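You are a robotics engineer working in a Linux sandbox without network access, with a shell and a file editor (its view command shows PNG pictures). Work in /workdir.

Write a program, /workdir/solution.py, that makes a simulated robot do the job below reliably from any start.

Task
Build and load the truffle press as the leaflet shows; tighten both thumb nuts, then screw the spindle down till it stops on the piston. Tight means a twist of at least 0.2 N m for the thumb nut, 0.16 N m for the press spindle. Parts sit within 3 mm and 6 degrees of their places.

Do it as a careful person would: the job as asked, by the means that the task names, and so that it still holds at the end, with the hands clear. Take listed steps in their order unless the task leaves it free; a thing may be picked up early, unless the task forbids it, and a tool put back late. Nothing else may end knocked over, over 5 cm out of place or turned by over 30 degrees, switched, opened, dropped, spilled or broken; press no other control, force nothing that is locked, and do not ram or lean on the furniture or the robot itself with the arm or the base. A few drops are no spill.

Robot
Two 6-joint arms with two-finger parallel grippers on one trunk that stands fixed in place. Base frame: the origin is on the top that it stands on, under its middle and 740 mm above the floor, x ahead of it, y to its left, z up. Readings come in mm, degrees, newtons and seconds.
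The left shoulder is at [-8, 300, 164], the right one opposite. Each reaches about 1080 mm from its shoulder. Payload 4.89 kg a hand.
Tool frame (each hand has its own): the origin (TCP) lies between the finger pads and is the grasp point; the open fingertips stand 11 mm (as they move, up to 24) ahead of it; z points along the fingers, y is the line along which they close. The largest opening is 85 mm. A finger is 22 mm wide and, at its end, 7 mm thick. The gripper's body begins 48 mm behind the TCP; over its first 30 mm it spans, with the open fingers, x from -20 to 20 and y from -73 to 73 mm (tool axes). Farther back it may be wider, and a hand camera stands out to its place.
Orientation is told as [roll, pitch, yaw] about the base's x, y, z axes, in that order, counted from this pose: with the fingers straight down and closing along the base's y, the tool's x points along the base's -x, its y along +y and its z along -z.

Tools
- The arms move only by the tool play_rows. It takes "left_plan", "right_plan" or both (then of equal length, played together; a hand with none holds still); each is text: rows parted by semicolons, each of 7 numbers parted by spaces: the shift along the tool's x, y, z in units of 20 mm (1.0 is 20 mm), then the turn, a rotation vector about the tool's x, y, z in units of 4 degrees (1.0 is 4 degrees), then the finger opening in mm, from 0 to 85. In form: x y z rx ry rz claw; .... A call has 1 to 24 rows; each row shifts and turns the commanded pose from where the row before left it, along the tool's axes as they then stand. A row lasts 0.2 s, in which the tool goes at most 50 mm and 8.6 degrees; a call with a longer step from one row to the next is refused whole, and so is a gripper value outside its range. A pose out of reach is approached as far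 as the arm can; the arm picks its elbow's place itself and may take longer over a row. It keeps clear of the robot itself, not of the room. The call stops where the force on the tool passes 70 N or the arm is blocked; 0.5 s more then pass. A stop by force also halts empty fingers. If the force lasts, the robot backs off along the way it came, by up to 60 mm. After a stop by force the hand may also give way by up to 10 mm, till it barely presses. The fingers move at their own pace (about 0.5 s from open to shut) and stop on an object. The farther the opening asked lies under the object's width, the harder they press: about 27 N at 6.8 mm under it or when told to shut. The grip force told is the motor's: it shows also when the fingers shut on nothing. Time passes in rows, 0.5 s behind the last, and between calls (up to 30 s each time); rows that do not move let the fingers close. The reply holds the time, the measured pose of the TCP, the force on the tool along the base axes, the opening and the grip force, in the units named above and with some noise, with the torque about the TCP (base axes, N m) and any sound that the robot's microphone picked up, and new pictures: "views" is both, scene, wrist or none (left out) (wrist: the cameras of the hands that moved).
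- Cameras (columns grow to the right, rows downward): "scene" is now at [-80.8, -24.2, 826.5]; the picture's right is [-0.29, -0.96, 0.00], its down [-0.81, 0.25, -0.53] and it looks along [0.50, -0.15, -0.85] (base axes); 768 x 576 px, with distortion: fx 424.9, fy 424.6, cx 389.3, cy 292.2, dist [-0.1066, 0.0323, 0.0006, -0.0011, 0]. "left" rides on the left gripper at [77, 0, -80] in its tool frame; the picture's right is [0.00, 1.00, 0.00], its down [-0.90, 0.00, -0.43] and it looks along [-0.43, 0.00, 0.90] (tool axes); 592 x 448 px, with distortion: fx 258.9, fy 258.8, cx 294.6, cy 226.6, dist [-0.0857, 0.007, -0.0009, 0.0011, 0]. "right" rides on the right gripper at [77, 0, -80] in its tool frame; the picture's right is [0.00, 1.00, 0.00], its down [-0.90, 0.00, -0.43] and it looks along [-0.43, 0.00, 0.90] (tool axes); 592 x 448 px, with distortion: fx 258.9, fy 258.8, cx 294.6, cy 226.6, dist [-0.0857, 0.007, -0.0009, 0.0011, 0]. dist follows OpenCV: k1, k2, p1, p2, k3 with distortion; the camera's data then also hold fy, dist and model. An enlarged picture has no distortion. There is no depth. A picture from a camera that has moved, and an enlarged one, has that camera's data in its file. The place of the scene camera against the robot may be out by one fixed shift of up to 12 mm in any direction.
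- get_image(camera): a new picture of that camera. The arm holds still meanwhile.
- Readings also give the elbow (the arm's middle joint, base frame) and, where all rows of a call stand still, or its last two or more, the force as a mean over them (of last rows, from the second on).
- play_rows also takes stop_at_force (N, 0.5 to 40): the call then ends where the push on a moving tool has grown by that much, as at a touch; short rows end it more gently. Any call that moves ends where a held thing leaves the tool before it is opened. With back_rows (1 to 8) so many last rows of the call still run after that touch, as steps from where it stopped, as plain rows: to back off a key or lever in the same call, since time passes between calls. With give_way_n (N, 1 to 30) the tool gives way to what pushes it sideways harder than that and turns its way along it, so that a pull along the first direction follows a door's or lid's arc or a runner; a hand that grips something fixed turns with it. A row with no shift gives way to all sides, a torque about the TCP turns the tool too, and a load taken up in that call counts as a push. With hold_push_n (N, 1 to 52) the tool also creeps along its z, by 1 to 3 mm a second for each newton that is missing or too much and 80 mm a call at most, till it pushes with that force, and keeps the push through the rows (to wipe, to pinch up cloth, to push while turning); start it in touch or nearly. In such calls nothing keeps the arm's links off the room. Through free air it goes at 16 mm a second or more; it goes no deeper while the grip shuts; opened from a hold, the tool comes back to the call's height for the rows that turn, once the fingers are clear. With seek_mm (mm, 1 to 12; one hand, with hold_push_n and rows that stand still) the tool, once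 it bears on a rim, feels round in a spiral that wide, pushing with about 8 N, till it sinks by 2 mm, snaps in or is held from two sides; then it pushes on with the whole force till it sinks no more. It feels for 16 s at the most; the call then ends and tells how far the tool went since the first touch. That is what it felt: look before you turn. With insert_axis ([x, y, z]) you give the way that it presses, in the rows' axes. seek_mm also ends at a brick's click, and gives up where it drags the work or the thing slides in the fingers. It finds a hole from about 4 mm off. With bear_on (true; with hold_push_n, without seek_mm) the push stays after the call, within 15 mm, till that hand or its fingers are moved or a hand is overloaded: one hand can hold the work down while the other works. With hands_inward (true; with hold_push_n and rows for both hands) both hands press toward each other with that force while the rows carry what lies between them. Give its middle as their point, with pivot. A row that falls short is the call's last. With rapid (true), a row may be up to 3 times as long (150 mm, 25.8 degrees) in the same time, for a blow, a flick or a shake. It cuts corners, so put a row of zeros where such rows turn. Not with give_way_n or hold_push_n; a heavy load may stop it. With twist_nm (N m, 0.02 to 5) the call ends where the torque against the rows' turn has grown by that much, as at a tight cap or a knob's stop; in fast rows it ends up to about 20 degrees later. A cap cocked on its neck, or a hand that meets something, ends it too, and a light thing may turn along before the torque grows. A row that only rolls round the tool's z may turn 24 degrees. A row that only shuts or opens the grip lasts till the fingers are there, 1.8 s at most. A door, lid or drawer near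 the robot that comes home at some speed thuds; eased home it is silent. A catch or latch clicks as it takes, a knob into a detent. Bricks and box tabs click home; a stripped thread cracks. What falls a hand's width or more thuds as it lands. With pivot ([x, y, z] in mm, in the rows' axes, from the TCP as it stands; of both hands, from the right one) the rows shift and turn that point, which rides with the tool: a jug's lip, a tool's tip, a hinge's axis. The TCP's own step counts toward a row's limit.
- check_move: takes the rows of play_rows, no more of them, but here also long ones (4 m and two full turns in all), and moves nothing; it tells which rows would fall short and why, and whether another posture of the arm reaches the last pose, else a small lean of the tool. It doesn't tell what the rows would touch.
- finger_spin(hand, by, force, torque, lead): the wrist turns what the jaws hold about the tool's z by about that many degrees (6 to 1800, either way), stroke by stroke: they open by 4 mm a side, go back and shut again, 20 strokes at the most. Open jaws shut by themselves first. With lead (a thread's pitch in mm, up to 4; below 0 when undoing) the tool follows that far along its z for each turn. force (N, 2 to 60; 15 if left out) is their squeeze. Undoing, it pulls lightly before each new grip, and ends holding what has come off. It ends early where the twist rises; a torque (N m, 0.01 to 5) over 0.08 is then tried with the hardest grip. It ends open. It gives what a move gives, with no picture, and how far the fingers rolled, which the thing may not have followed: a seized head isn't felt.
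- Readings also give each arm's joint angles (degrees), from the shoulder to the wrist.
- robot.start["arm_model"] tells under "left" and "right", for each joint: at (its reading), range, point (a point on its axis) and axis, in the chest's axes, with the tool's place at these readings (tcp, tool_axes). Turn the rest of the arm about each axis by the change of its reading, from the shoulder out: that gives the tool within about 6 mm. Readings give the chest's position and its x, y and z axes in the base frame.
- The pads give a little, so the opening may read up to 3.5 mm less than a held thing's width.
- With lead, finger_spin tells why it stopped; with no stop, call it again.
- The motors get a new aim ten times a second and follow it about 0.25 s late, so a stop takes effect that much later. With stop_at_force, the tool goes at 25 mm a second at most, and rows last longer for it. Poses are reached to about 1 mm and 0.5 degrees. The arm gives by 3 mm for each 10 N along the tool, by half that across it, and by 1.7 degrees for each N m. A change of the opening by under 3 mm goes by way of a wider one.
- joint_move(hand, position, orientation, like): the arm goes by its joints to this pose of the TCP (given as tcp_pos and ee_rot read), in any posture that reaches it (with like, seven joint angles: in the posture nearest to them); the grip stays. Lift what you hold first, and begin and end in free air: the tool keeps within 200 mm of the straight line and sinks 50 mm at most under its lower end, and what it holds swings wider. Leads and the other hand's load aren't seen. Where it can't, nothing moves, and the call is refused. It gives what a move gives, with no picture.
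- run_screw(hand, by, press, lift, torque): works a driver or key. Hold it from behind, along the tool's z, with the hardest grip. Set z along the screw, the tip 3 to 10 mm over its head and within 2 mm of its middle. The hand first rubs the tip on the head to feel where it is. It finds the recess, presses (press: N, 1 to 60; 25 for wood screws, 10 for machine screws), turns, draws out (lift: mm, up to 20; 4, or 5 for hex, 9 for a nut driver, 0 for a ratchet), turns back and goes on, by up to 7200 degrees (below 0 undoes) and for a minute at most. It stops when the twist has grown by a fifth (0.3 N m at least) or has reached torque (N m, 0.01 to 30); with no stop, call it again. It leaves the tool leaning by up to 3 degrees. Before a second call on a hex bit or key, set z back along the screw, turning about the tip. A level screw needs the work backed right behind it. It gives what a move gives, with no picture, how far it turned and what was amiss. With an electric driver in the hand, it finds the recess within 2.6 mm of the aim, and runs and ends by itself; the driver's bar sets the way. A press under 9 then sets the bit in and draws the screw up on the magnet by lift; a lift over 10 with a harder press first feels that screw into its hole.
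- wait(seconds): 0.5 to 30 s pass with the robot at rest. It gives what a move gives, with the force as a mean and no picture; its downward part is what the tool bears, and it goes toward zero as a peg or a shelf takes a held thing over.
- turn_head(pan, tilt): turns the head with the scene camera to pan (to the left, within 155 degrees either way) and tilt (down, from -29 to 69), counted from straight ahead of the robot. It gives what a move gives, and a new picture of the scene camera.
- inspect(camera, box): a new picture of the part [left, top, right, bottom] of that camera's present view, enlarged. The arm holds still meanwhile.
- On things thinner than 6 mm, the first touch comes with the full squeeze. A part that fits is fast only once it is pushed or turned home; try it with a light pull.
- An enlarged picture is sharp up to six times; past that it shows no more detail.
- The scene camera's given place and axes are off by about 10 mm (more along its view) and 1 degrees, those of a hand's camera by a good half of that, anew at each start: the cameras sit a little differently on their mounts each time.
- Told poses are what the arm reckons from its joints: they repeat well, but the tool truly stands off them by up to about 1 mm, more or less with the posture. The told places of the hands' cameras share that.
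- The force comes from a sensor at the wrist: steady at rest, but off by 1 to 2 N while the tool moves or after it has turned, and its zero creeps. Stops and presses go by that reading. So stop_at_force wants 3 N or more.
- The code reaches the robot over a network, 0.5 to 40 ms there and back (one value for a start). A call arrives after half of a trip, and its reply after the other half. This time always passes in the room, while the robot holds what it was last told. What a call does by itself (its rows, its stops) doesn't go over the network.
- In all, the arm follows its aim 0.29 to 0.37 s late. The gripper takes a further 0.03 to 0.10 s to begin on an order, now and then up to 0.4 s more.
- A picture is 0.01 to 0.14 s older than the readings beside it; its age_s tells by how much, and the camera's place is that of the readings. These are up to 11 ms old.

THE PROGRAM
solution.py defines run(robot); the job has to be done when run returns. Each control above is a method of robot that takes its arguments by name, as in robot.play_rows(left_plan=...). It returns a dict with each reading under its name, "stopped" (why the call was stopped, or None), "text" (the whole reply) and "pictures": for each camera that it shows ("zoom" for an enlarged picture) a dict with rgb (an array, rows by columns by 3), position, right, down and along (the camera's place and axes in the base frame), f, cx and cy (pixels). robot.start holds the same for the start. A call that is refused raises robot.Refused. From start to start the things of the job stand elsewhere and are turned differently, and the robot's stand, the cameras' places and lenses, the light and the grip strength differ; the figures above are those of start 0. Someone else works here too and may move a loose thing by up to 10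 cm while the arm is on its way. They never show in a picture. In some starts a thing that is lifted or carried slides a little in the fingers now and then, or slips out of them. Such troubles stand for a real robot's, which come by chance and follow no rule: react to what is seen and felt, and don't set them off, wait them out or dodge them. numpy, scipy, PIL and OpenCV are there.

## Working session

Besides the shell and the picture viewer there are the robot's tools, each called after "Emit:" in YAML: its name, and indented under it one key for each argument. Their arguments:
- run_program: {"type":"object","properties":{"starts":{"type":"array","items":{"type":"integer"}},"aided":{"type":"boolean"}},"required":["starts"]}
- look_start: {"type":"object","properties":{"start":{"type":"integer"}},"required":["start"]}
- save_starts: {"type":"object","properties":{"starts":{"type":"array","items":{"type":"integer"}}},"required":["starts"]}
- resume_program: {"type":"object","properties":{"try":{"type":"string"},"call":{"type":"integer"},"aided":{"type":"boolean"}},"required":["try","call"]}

Start 0 reads:
time: 0.0
left_tcp_pos: [560.7, -18.6, 316.0]
left_ee_rot: [0.0, 0.0, 0.0]
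left_contact_force: [0.0, 0.0, 0.0]
left_moment: [0.0, 0.0, 0.0]
left_opening: 85.0
left_grip_force: 0.1
left_joint angles: [29.6, 22.1, 0.0, 67.8, 89.9, 90.0, 29.6]
left_elbow: [196.0, 334.9, 558.0]
right_tcp_pos: [169.0, -808.7, 268.2]
right_ee_rot: [0.0, 0.0, 0.0]
right_contact_force: [0.0, 0.0, 0.0]
right_moment: [0.0, 0.0, 0.0]
right_opening: 85.0
right_grip_force: 0.0
right_joint angles: [-93.8, -14.4, 0.0, 114.0, 99.7, 90.0, -93.8]
right_elbow: [73.9, -314.8, 576.2]
chest position: [-0.1, -0.0, 163.9]
chest axes: [[1.0, 0.0, 0.0], [0.0, 1.0, 0.0], [0.0, 0.0, 1.0]]
head pan, tilt: [-17.0, 58.3]
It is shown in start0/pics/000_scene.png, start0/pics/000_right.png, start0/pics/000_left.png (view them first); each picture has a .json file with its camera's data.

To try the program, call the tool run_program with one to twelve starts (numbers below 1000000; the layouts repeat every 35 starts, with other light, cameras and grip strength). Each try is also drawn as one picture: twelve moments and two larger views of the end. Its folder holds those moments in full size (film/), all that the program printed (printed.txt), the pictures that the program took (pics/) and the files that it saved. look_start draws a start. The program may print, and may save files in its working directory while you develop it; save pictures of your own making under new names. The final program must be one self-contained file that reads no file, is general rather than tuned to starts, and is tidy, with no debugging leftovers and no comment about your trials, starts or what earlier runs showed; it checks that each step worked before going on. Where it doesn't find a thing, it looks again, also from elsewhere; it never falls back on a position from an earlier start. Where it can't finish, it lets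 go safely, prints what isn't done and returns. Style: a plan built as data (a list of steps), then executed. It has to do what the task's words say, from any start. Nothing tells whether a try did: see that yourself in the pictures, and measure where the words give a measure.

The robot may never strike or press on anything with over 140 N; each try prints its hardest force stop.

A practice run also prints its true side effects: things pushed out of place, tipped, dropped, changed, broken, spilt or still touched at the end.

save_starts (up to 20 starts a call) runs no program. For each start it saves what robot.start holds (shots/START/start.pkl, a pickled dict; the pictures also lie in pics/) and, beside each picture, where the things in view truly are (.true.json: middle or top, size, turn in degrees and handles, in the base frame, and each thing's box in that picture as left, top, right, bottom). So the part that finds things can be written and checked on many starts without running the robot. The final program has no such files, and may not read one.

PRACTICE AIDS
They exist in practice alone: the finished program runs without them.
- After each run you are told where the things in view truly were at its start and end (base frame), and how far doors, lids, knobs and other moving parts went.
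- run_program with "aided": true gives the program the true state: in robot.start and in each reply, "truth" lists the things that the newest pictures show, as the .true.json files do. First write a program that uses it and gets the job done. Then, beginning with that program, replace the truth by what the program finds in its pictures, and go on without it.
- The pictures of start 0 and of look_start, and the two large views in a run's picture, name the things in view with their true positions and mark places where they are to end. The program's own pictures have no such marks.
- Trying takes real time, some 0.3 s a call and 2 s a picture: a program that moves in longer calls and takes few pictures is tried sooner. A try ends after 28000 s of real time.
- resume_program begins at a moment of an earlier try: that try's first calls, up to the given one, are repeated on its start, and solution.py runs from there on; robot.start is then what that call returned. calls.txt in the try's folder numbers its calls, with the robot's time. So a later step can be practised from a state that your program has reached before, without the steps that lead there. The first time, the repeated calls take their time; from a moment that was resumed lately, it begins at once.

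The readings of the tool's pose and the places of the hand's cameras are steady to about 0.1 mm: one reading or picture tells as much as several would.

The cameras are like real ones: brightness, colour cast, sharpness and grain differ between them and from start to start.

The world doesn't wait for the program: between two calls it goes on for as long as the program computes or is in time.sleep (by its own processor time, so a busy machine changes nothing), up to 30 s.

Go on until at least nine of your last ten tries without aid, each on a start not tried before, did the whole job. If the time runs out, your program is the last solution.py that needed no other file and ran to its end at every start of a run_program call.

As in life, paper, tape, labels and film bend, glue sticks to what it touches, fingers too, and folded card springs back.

```bash
cd /workdir; ls -laR . | head -50; nproc; free -g; python3 -c "import sys, numpy, scipy, cv2, PIL; print(sys.version, numpy.__version__, scipy.__version__, cv2.__version__, PIL.__version__)"; pip list 2>/dev/null
```

```text
.:
total 16
drwxr-xr-x  4 agent agent 4096 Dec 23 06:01 .
drwxr-xr-x 22 root  root  4096 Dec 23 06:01 ..
drwxr-xr-x  2 agent agent 4096 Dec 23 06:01 pics
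drwxr-xr-x  3 agent agent 4096 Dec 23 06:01 start0

./pics:
total 8
drwxr-xr-x 2 agent agent 4096 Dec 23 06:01 .
drwxr-xr-x 4 agent agent 4096 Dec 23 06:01 ..

./start0:
total 12
drwxr-xr-x 3 agent agent 4096 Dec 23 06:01 .
drwxr-xr-x 4 agent agent 4096 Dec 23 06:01 ..
drwxr-xr-x 2 agent agent 4096 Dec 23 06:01 pics

./start0/pics:
total 1340
drwxr-xr-x 2 agent agent   4096 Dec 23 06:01 .
drwxr-xr-x 3 agent agent   4096 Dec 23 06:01 ..
-rw-r--r-- 1 agent agent    271 Jan  1  1970 000_left.json
-rw-r--r-- 1 agent agent 379588 Jan  1  1970 000_left.png
-rw-r--r-- 1 agent agent    272 Jan  1  1970 000_right.json
-rw-r--r-- 1 agent agent 322875 Jan  1  1970 000_right.png
-rw-r--r-- 1 agent agent    275 Jan  1  1970 000_scene.json
-rw-r--r-- 1 agent agent 645726 Jan  1  1970 000_scene.png
2
               total        used        free      shared  buff/cache   available
Mem:               3           0           3           0           0           3
Swap:              0           0           0
3.13.15 (main, Aug  5 2026, 12:25:43) [GCC 15.3.0] 2.3.5 1.16.1 4.12.0 12.3.0
```

View /workdir/start0/pics/000_scene.png

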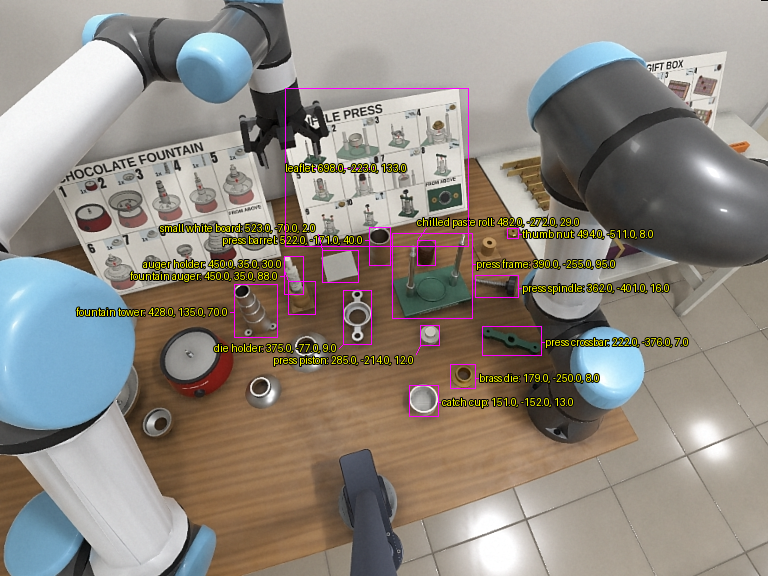

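View /workdir/start0/pics/000_left.png

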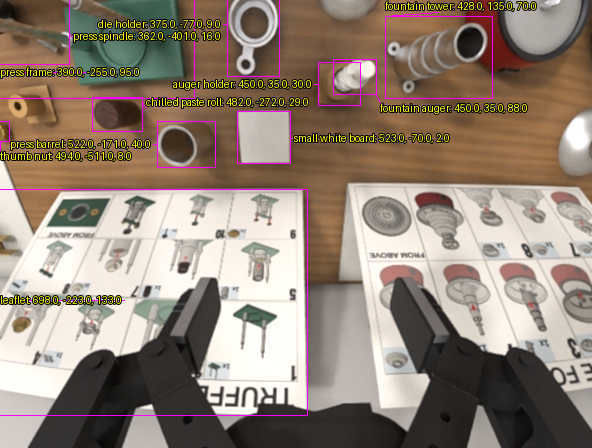

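View /workdir/start0/pics/000_right.png

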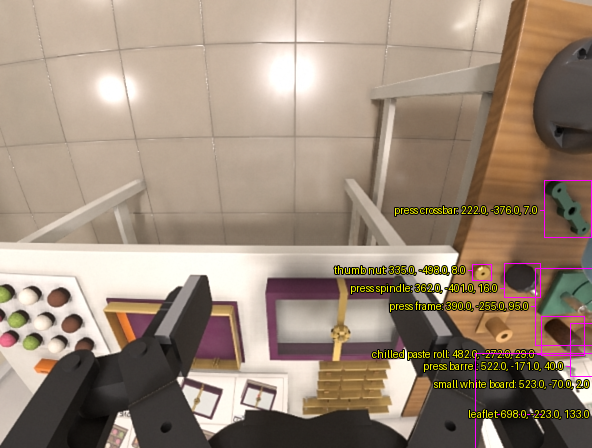

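```bash
cd /workdir; cat start0/pics/*.json; cat > solution.py <<'EOF'
import numpy as np, pickle
def run(robot):
    s = robot.start
    for k, v in s.items():
        if k != 'pictures':
            print(k, ':', v)
    print({k: list(v.keys()) for k, v in s['pictures'].items()})
    print([m for m in dir(robot) if not m.startswith('__')])
    r = robot.inspect(camera='scene', box=[280, 80, 480, 240])
    print(r['text'])
    r = robot.inspect(camera='scene', box=[280, 100, 380, 175])
    r = robot.inspect(camera='scene', box=[370, 90, 470, 165])
    r = robot.inspect(camera='scene', box=[280, 160, 380, 235])
    r = robot.inspect(camera='scene', box=[370, 150, 470, 225])
    r = robot.inspect(camera='scene', box=[330, 220, 550, 385])
    r = robot.inspect(camera='scene', box=[380, 225, 500, 325])
EOF
```

```text
{"position": [484.6, -19.2, 396.3], "right": [-0.0007, 1.0, -0.0008], "down": [0.9023, 0.001, 0.4312], "along": [0.4312, -0.0004, -0.9023], "f": 258.9, "cx": 294.6, "cy": 226.6, "fy": 258.8, "dist": [-0.0857, 0.007, -0.0009, 0.0011, 0], "model": "radial", "age_s": 0.037}{"position": [91.9, -808.4, 347.1], "right": [-0.0002, 1.0, -0.0017], "down": [0.9022, 0.0009, 0.4315], "along": [0.4315, -0.0015, -0.9022], "f": 258.9, "cx": 294.6, "cy": 226.6, "fy": 258.8, "dist": [-0.0857, 0.007, -0.0009, 0.0011, 0], "model": "radial", "age_s": 0.016}{"position": [-80.8, -24.2, 826.5], "right": [-0.2921, -0.9564, 0.0], "down": [-0.8135, 0.2485, -0.5257], "along": [0.5028, -0.1536, -0.8506], "f": 424.9, "cx": 389.3, "cy": 292.2, "fy": 424.6, "dist": [-0.1066, 0.0323, 0.0006, -0.0011, 0], "model": "radial", "age_s": 0.047}
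```

Emit:
run_program:
  starts: [0]
  aided: true

```text
start 0: the program ran to its end; ended at 0 s after 7 calls; force stops 0; side effects: none; picture: runs/001_start0/film.png
truly, at the start (base frame, mm): press frame middle [390.0, -255.0, 95.0], turned -90.0 degrees; catch cup middle [151.0, -152.0, 13.0], turned 70.0 degrees; die holder middle [375.0, -77.0, 9.0], turned -14.0 degrees; brass die middle [179.0, -250.0, 8.0], turned -42.0 degrees; press barrel middle [522.0, -171.0, 40.0], turned 106.0 degrees; chilled paste roll middle [482.0, -272.0, 29.0], turned -120.0 degrees; press piston middle [285.0, -214.0, 12.0], turned -15.0 degrees; press crossbar middle [222.0, -376.0, 7.0], turned 51.0 degrees; thumb nut middle [494.0, -511.0, 8.0], turned 49.0 degrees; thumb nut middle [335.0, -498.0, 8.0], turned 156.0 degrees; press spindle middle [362.0, -401.0, 16.0], turned -33.0 degrees; fountain auger middle [450.0, 35.0, 88.0], turned -90.0 degrees; auger holder middle [450.0, 35.0, 30.0], turned -90.0 degrees; small white board middle [523.0, -70.0, 2.0], turned -90.0 degrees; leaflet middle [698.0, -223.0, 133.0], turned -90.0 degrees; fountain tower middle [428.0, 135.0, 70.0], turned -90.0 degrees
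truly, at the end (base frame, mm): press frame middle [390.0, -255.0, 95.0], turned -90.0 degrees; catch cup middle [151.0, -152.0, 13.0], turned 70.0 degrees; die holder middle [375.0, -77.0, 9.0], turned -14.0 degrees; brass die middle [179.0, -250.0, 8.0], turned -42.0 degrees; press barrel middle [522.0, -171.0, 40.0], turned 106.0 degrees; chilled paste roll middle [482.0, -272.0, 29.0], turned -120.0 degrees; press piston middle [285.0, -214.0, 12.0], turned -15.0 degrees; press crossbar middle [222.0, -376.0, 7.0], turned 51.0 degrees; thumb nut middle [494.0, -511.0, 8.0], turned 49.0 degrees; thumb nut middle [335.0, -498.0, 8.0], turned 156.0 degrees; press spindle middle [362.0, -401.0, 16.0], turned -33.0 degrees; fountain auger middle [450.0, 35.0, 88.0], turned -90.0 degrees; auger holder middle [450.0, 35.0, 30.0], turned -90.0 degrees; small white board middle [523.0, -70.0, 2.0], turned -90.0 degrees; leaflet middle [698.0, -223.0, 133.0], turned -90.0 degrees; fountain tower middle [428.0, 135.0, 70.0], turned -90.0 degrees
ountain auger', 'centre': [450.0, 35.0, 88.0], 'size': [24.0, 24.0, 160.0], 'yaw': -90.0, 'tilt': 0, 'foot_top_z': [8.0, 168.0]}, {'name': 'auger holder', 'centre': [450.0, 35.0, 30.0], 'size': [52.0, 52.0, 60.0], 'yaw': -90.0, 'tilt': 0, 'foot_top_z': [0.0, 60.0]}, {'name': 'small white board', 'centre': [523.0, -70.0, 2.0], 'size': [75.0, 75.0, 4.0], 'yaw': -90.0, 'tilt': 0, 'foot_top_z': [0.0, 4.0]}, {'name': 'leaflet', 'centre': [698.0, -223.0, 133.0], 'size': [420.0, 193.0, 265.0], 'yaw': -90.0, 'tilt': 0, 'foot_top_z': [0.0, 265.0]}, {'name': 'fountain tower', 'centre': [428.0, 135.0, 70.0], 'size': [70.0, 63.0, 140.0], 'yaw': -90.0, 'tilt': 0, 'foot_top_z': [0.0, 140.0]}]
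arm_model : {'left': {'at': [29.61, 22.14, 0.0, 67.79, 89.9, 90.0, 29.63], 'range': [[-170.0, 170.0], [-95.0, 112.0], [0.0, 0.0], [2.0, 164.0], [-66.0, 273.0], [-170.0, 170.0], [-175.0, 175.0]], 'point': [[60.0, 420.0, 0.0], [-8.2, 300.0, 0.0], [-8.2, 300.0, 0.0], [195.8, 334.8, 393.7], [536.6, 141.1, 394.1], [473.9, 30.7, 394.1], [560.8, -18.7, 294.1]], 'axis': [[0.0, 0.0, -1.0], [0.494, 0.8694, 0.0], [0.0, 0.0, 0.0], [0.494, 0.8694, 0.0], [-0.494, -0.8694, 0.0], [0.8695, -0.494, -0.0006], [0.0004, -0.0003, 1.0]], 'slides': [False, False, False, False, False, False, False], 'tcp': [560.7, -18.6, 152.0], 'tool_axes': [[-1.0, -0.0004, 0.0004], [-0.0004, 1.0, 0.0003], [-0.0004, 0.0003, -1.0]]}, 'right': {'at': [-93.75, -14.4, 0.0, 114.02, 99.65, 90.01, -93.76], 'range': [[-170.0, 170.0], [-95.0, 112.0], [0.0, 0.0], [2.0, 164.0], [-66.0, 273.0], [-170.0, 170.0], [-175.0, 175.0]], 'point': [[60.0, -420.0, 0.0], [197.7, -429.0, 0.0], [197.7, -429.0, 0.0], [73.9, -315.0, 411.7], [48.6, -700.7, 346.2], [175.3, -709.0, 346.2], [168.8, -808.8, 246.2]], 'axis': [[0.0, 0.0, 1.0], [0.9979, -0.0654, 0.0], [0.0, 0.0, 0.0], [0.9979, -0.0654, 0.0], [-0.9979, 0.0654, 0.0], [0.0654, 0.9979, -0.0005], [-0.0001, -0.0005, -1.0]], 'slides': [False, False, False, False, False, False, False], 'tcp': [168.8, -808.9, 104.2], 'tool_axes': [[-1.0, -0.0001, 0.0001], [-0.0001, 1.0, -0.0005], [-0.0001, -0.0005, -1.0]]}}
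{'scene': ['position', 'right', 'down', 'along', 'f', 'cx', 'cy', 'fy', 'dist', 'model', 'age_s', 'rgb'], 'right': ['position', 'right', 'down', 'along', 'f', 'cx', 'cy', 'fy', 'dist', 'model', 'age_s', 'rgb'], 'left': ['position', 'right', 'down', 'along', 'f', 'cx', 'cy', 'fy', 'dist', 'model', 'age_s', 'rgb']}
['Refused', '_answer', '_n', 'start']
3.44 times; it has an f, cx and cy of its own
```

Emit:
save_starts:
  starts: [0,1,2,3,4,5,6,7,8,9,10,11,12,13,14,15,16,17,18,19]

```text
shots/0: start.pkl, pics/000_scene.true.json, pics/000_right.true.json, pics/000_left.true.json
shots/1: start.pkl, pics/000_scene.true.json, pics/000_right.true.json, pics/000_left.true.json
shots/2: start.pkl, pics/000_scene.true.json, pics/000_right.true.json, pics/000_left.true.json
shots/3: start.pkl, pics/000_scene.true.json, pics/000_right.true.json, pics/000_left.true.json
shots/4: start.pkl, pics/000_scene.true.json, pics/000_right.true.json, pics/000_left.true.json
shots/5: start.pkl, pics/000_scene.true.json, pics/000_right.true.json, pics/000_left.true.json
shots/6: start.pkl, pics/000_scene.true.json, pics/000_right.true.json, pics/000_left.true.json
shots/7: start.pkl, pics/000_scene.true.json, pics/000_right.true.json, pics/000_left.true.json
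shots/8: start.pkl, pics/000_scene.true.json, pics/000_right.true.json, pics/000_left.true.json
shots/9: start.pkl, pics/000_scene.true.json, pics/000_right.true.json, pics/000_left.true.json
shots/10: start.pkl, pics/000_scene.true.json, pics/000_right.true.json, pics/000_left.true.json
shots/11: start.pkl, pics/000_scene.true.json, pics/000_right.true.json, pics/000_left.true.json
shots/12: start.pkl, pics/000_scene.true.json, pics/000_right.true.json, pics/000_left.true.json
shots/13: start.pkl, pics/000_scene.true.json, pics/000_right.true.json, pics/000_left.true.json
shots/14: start.pkl, pics/000_scene.true.json, pics/000_right.true.json, pics/000_left.true.json
shots/15: start.pkl, pics/000_scene.true.json, pics/000_right.true.json, pics/000_left.true.json
shots/16: start.pkl, pics/000_scene.true.json, pics/000_right.true.json, pics/000_left.true.json
shots/17: start.pkl, pics/000_scene.true.json, pics/000_right.true.json, pics/000_left.true.json
shots/18: start.pkl, pics/000_scene.true.json, pics/000_right.true.json, pics/000_left.true.json
shots/19: start.pkl, pics/000_scene.true.json, pics/000_right.true.json, pics/000_left.true.json
```

```bash
cd /workdir; ls -R runs | head -60; ls -R shots/0; head -c 5000 runs/001_start0/printed.txt; echo; cat runs/001_start0/calls.txt; cat shots/0/pics/000_scene.true.json
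```

```text
runs:
001_start0

runs/001_start0:
calls.txt
film
film.png
pics
printed.txt
solution.py

runs/001_start0/film:
00_0s.png
01_0s.png
02_0s.png
03_0s.png
04_0s.png
05_0s.png
06_0s.png
07_0s.png
08_0s.png
09_0s.png
10_0s.png
11_0s.png

runs/001_start0/pics:
000_left.json
000_left.png
000_right.json
000_right.png
000_scene.json
000_scene.png
001_zoom.json
001_zoom.png
002_zoom.json
002_zoom.png
003_zoom.json
003_zoom.png
004_zoom.json
004_zoom.png
005_zoom.json
005_zoom.png
006_zoom.json
006_zoom.png
007_zoom.json
007_zoom.png
shots/0:
pics
start.pkl

shots/0/pics:
000_left.json
000_left.png
000_left.true.json
000_right.json
000_right.png
000_right.true.json
000_scene.json
000_scene.png
000_scene.true.json
stopped : None
text : time: 0.0
left_tcp_pos: [560.7, -18.6, 316.0]
left_ee_rot: [0.0, 0.0, 0.0]
left_contact_force: [0.0, 0.0, 0.0]
left_moment: [0.0, 0.0, 0.0]
left_opening: 85.0
left_grip_force: 0.1
left_joint angles: [29.6, 22.1, 0.0, 67.8, 89.9, 90.0, 29.6]
left_elbow: [196.0, 334.9, 558.0]
right_tcp_pos: [169.0, -808.7, 268.2]
right_ee_rot: [0.0, 0.0, 0.0]
right_contact_force: [0.0, 0.0, 0.0]
right_moment: [0.0, 0.0, 0.0]
right_opening: 85.0
right_grip_force: 0.0
right_joint angles: [-93.8, -14.4, 0.0, 114.0, 99.7, 90.0, -93.8]
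right_elbow: [73.9, -314.8, 576.2]
chest position: [-0.1, -0.0, 163.9]
chest axes: [[1.0, 0.0, 0.0], [0.0, 1.0, 0.0], [0.0, 0.0, 1.0]]
head pan, tilt: [-17.0, 58.3]
time : 0.0
left_tcp_pos : [560.7, -18.6, 316.0]
left_ee_rot : [0.0, 0.0, 0.0]
left_contact_force : [0.0, 0.0, 0.0]
left_moment : [0.0, 0.0, 0.0]
left_opening : 85.0
left_grip_force : 0.1
left_joint angles : [29.6, 22.1, 0.0, 67.8, 89.9, 90.0, 29.6]
left_elbow : [196.0, 334.9, 558.0]
right_tcp_pos : [169.0, -808.7, 268.2]
right_ee_rot : [0.0, 0.0, 0.0]
right_contact_force : [0.0, 0.0, 0.0]
right_moment : [0.0, 0.0, 0.0]
right_opening : 85.0
right_grip_force : 0.0
right_joint angles : [-93.8, -14.4, 0.0, 114.0, 99.7, 90.0, -93.8]
right_elbow : [73.9, -314.8, 576.2]
chest position : [-0.1, -0.0, 163.9]
chest axes : [[1.0, 0.0, 0.0], [0.0, 1.0, 0.0], [0.0, 0.0, 1.0]]
head pan, tilt : [-17.0, 58.3]
truth : [{'name': 'press frame', 'centre': [390.0, -255.0, 95.0], 'size': [160.0, 100.0, 190.0], 'yaw': -90.0, 'tilt': 0, 'foot_top_z': [0.0, 190.0]}, {'name': 'catch cup', 'centre': [151.0, -152.0, 13.0], 'size': [56.0, 56.0, 26.0], 'yaw': 70.0, 'tilt': 0, 'foot_top_z': [0.0, 26.0]}, {'name': 'die holder', 'centre': [375.0, -77.0, 9.0], 'size': [128.0, 62.0, 18.0], 'yaw': -14.0, 'tilt': 0, 'foot_top_z': [0.0, 18.0]}, {'name': 'brass die', 'centre': [179.0, -250.0, 8.0], 'size': [50.0, 50.0, 16.0], 'yaw': -42.0, 'tilt': 0, 'foot_top_z': [0.0, 16.0]}, {'name': 'press barrel', 'centre': [522.0, -171.0, 40.0], 'size': [50.0, 50.0, 80.0], 'yaw': 106.0, 'tilt': 0, 'foot_top_z': [0.0, 80.0]}, {'name': 'chilled paste roll', 'centre': [482.0, -272.0, 29.0], 'size': [38.0, 38.0, 58.0], 'yaw': -120.0, 'tilt': 0, 'foot_top_z': [0.0, 58.0]}, {'name': 'press piston', 'centre': [285.0, -214.0, 12.0], 'size': [41.0, 41.0, 24.0], 'yaw':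 -15.0, 'tilt': 0, 'foot_top_z': [0.0, 24.0]}, {'name': 'press crossbar', 'centre': [222.0, -376.0, 7.0], 'size': [128.0, 30.0, 14.0], 'yaw': 51.0, 'tilt': 0, 'foot_top_z': [0.0, 14.0]}, {'name': 'thumb nut', 'centre': [494.0, -511.0, 8.0], 'size': [28.0, 28.0, 16.0], 'yaw': 49.0, 'tilt': 0, 'foot_top_z': [0.0, 16.0]}, {'name': 'thumb nut', 'centre': [335.0, -498.0, 8.0], 'size': [28.0, 28.0, 16.0], 'yaw': 156.0, 'tilt': 0, 'foot_top_z': [0.0, 16.0]}, {'name': 'press spindle', 'centre': [362.0, -401.0, 16.0], 'size': [48.0, 48.0, 94.0], 'yaw': -33.0, 'tilt': 77, 'foot_top_z': [-23.0, 55.0]}, {'name': 'fountain auger', 'centre': [450.0, 35.0, 88.0], 'size': [24.0, 24.0, 160.0], 'yaw': -90.0, 'tilt': 0, 'foot_top_z': [8.0, 168.0]}, {'name': 'auger holder', 'centre': [450.0, 35.0, 30.0], 'size': [52.0, 52.0, 60.0], 'yaw': -90.0, 'tilt': 0, 'foot_top_z': [0.0, 60.0]}, {'name': 'small white board', 'centre': [523.0, -70.0, 2.0], 'size': [75.0, 75.0, 4.0], 'yaw': -90.0, 'tilt': 0, 'foot_top_z': [0.0, 4.0]}, {'name': 'leaflet', 'centre': [698.0, -223.0, 133.0], 'size': [420.0, 193.0, 265.0], 'yaw': -90.0, 'tilt': 0, 'foot_top_z': [0.0, 265.0]}, {'name': 'fountain tower', 'centre': [428.0, 135.0, 70.0], 'size': [70.0, 63.0, 140.0], 'yaw': -90.0, 'tilt': 0, 'foot_top_z': [0.0, 140.0]}]
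arm_model : {'left': {'at': [29.61, 22.14, 0.0, 67.79, 89.9, 90.0, 29.63], 'range': [[-170.0, 170.0], [-95.0, 112.0], [0.0, 0.0], [2.0, 164.0], [-66.0, 273.0], [-170.0, 170.0], [-175.0, 175.0]], 'point': [[60.0, 420.0, 0.0], [-8.2, 300.0, 0.0], [-8.2, 300.0, 0.0], [195.8, 334.8, 393.7], [536.6, 141.1, 394.1], [473.9, 30.7, 394.1], [560.8, -18.7, 294.1]], 'axis': [[0.0, 0.0, -1.0], [0.494, 0.8694, 0.0], [0.0, 0.0, 0.0], [0.494, 0.8694, 0.0], [-0.494, -0.8694, 0.0], [0.8695, -0.494, -0.0006], [0.0004, -0.0003, 1.0]], 'slides': [False, False, False, False, False, False, False], 'tcp': [560.7, -18.6, 152.0], 'tool_axes': [[-1.0, -0.0004, 0.0004], [-0.0004, 1.0, 0.0003], [-0.0004, 0.0003, -1.0]]}, 'right': {'at': [-93.75, -14.4, 0.0, 114.02, 99.65, 90.01, -93.76], 'range': [[-170.0, 170.0], [-95.0, 112.0], [0.0, 0.0], [2.0, 164.0], [-66.0, 273.0], [-170.0, 170.0], [-175.0, 175.0]], 'point': [[60.0, -420.0, 0.0], [197.7, -429.0, 0.0], [197.7, -429.0, 0.0], [73.9, -315.0, 411.7], [48.6, -700.7, 346.2], [175.3, -709.0, 346.2], [168.8, -808.8, 246.2]], 'axis': [[0.0, 0.0, 1.0], [0.9979, -0.0654, 0.0], [0.0, 0.0, 0.0], [0.9979, -0.0654, 0.0], [-0.9979, 0.0654, 0.0], [0.0654, 0.9979, -0.0005], [-0.0001, -0.0005, -1.0]], 'slides': [False, False, False, False, False, False, False], 'tcp': [168.8, -808.9, 104.2], 'tool_axes': [[-1.0, -0.0001, 0.0001], 
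1 0.0 s inspect
2 0.1 s inspect
3 0.1 s inspect
4 0.1 s inspect
5 0.2 s inspect
6 0.2 s inspect
7 0.2 s inspect
{"time_s": 0.0, "things": [{"name": "press frame", "centre": [390.0, -255.0, 95.0], "size": [160.0, 100.0, 190.0], "yaw": -90.0, "tilt": 0, "foot_top_z": [0.0, 190.0], "box": [392, 233, 472, 318]}, {"name": "catch cup", "centre": [151.0, -152.0, 13.0], "size": [56.0, 56.0, 26.0], "yaw": 70.0, "tilt": 0, "foot_top_z": [0.0, 26.0], "box": [409, 385, 438, 416]}, {"name": "die holder", "centre": [375.0, -77.0, 9.0], "size": [128.0, 62.0, 18.0], "yaw": -14.0, "tilt": 0, "foot_top_z": [0.0, 18.0], "box": [343, 290, 371, 344]}, {"name": "brass die", "centre": [179.0, -250.0, 8.0], "size": [50.0, 50.0, 16.0], "yaw": -42.0, "tilt": 0, "foot_top_z": [0.0, 16.0], "box": [450, 364, 475, 388]}, {"name": "press barrel", "centre": [522.0, -171.0, 40.0], "size": [50.0, 50.0, 80.0], "yaw": 106.0, "tilt": 0, "foot_top_z": [0.0, 80.0], "box": [369, 227, 390, 265]}, {"name": "chilled paste roll", "centre": [482.0, -272.0, 29.0], "size": [38.0, 38.0, 58.0], "yaw": -120.0, "tilt": 0, "foot_top_z": [0.0, 58.0], "box": [417, 240, 435, 265]}, {"name": "press piston", "centre": [285.0, -214.0, 12.0], "size": [41.0, 41.0, 24.0], "yaw": -15.0, "tilt": 0, "foot_top_z": [0.0, 24.0], "box": [420, 325, 439, 345]}, {"name": "press crossbar", "centre": [222.0, -376.0, 7.0], "size": [128.0, 30.0, 14.0], "yaw": 51.0, "tilt": 0, "foot_top_z": [0.0, 14.0], "box": [482, 326, 541, 355]}, {"name": "thumb nut", "centre": [494.0, -511.0, 8.0], "size": [28.0, 28.0, 16.0], "yaw": 49.0, "tilt": 0, "foot_top_z": [0.0, 16.0], "box": [507, 228, 518, 238]}, {"name": "thumb nut", "centre": [335.0, -498.0, 8.0], "size": [28.0, 28.0, 16.0], "yaw": 156.0, "tilt": 0, "foot_top_z": [0.0, 16.0]}, {"name": "press spindle",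 "centre": [362.0, -401.0, 16.0], "size": [48.0, 48.0, 94.0], "yaw": -33.0, "tilt": 77, "foot_top_z": [-23.0, 55.0], "box": [475, 275, 518, 297]}, {"name": "fountain auger", "centre": [450.0, 35.0, 88.0], "size": [24.0, 24.0, 160.0], "yaw": -90.0, "tilt": 0, "foot_top_z": [8.0, 168.0], "box": [284, 256, 303, 294]}, {"name": "auger holder", "centre": [450.0, 35.0, 30.0], "size": [52.0, 52.0, 60.0], "yaw": -90.0, "tilt": 0, "foot_top_z": [0.0, 60.0], "box": [288, 281, 315, 314]}, {"name": "small white board", "centre": [523.0, -70.0, 2.0], "size": [75.0, 75.0, 4.0], "yaw": -90.0, "tilt": 0, "foot_top_z": [0.0, 4.0], "box": [322, 250, 358, 282]}, {"name": "leaflet", "centre": [698.0, -223.0, 133.0], "size": [420.0, 193.0, 265.0], "yaw": -90.0, "tilt": 0, "foot_top_z": [0.0, 265.0], "box": [285, 88, 468, 246]}, {"name": "fountain tower", "centre": [428.0, 135.0, 70.0], "size": [70.0, 63.0, 140.0], "yaw": -90.0, "tilt": 0, "foot_top_z": [0.0, 140.0], "box": [234, 284, 277, 337]}]}
```

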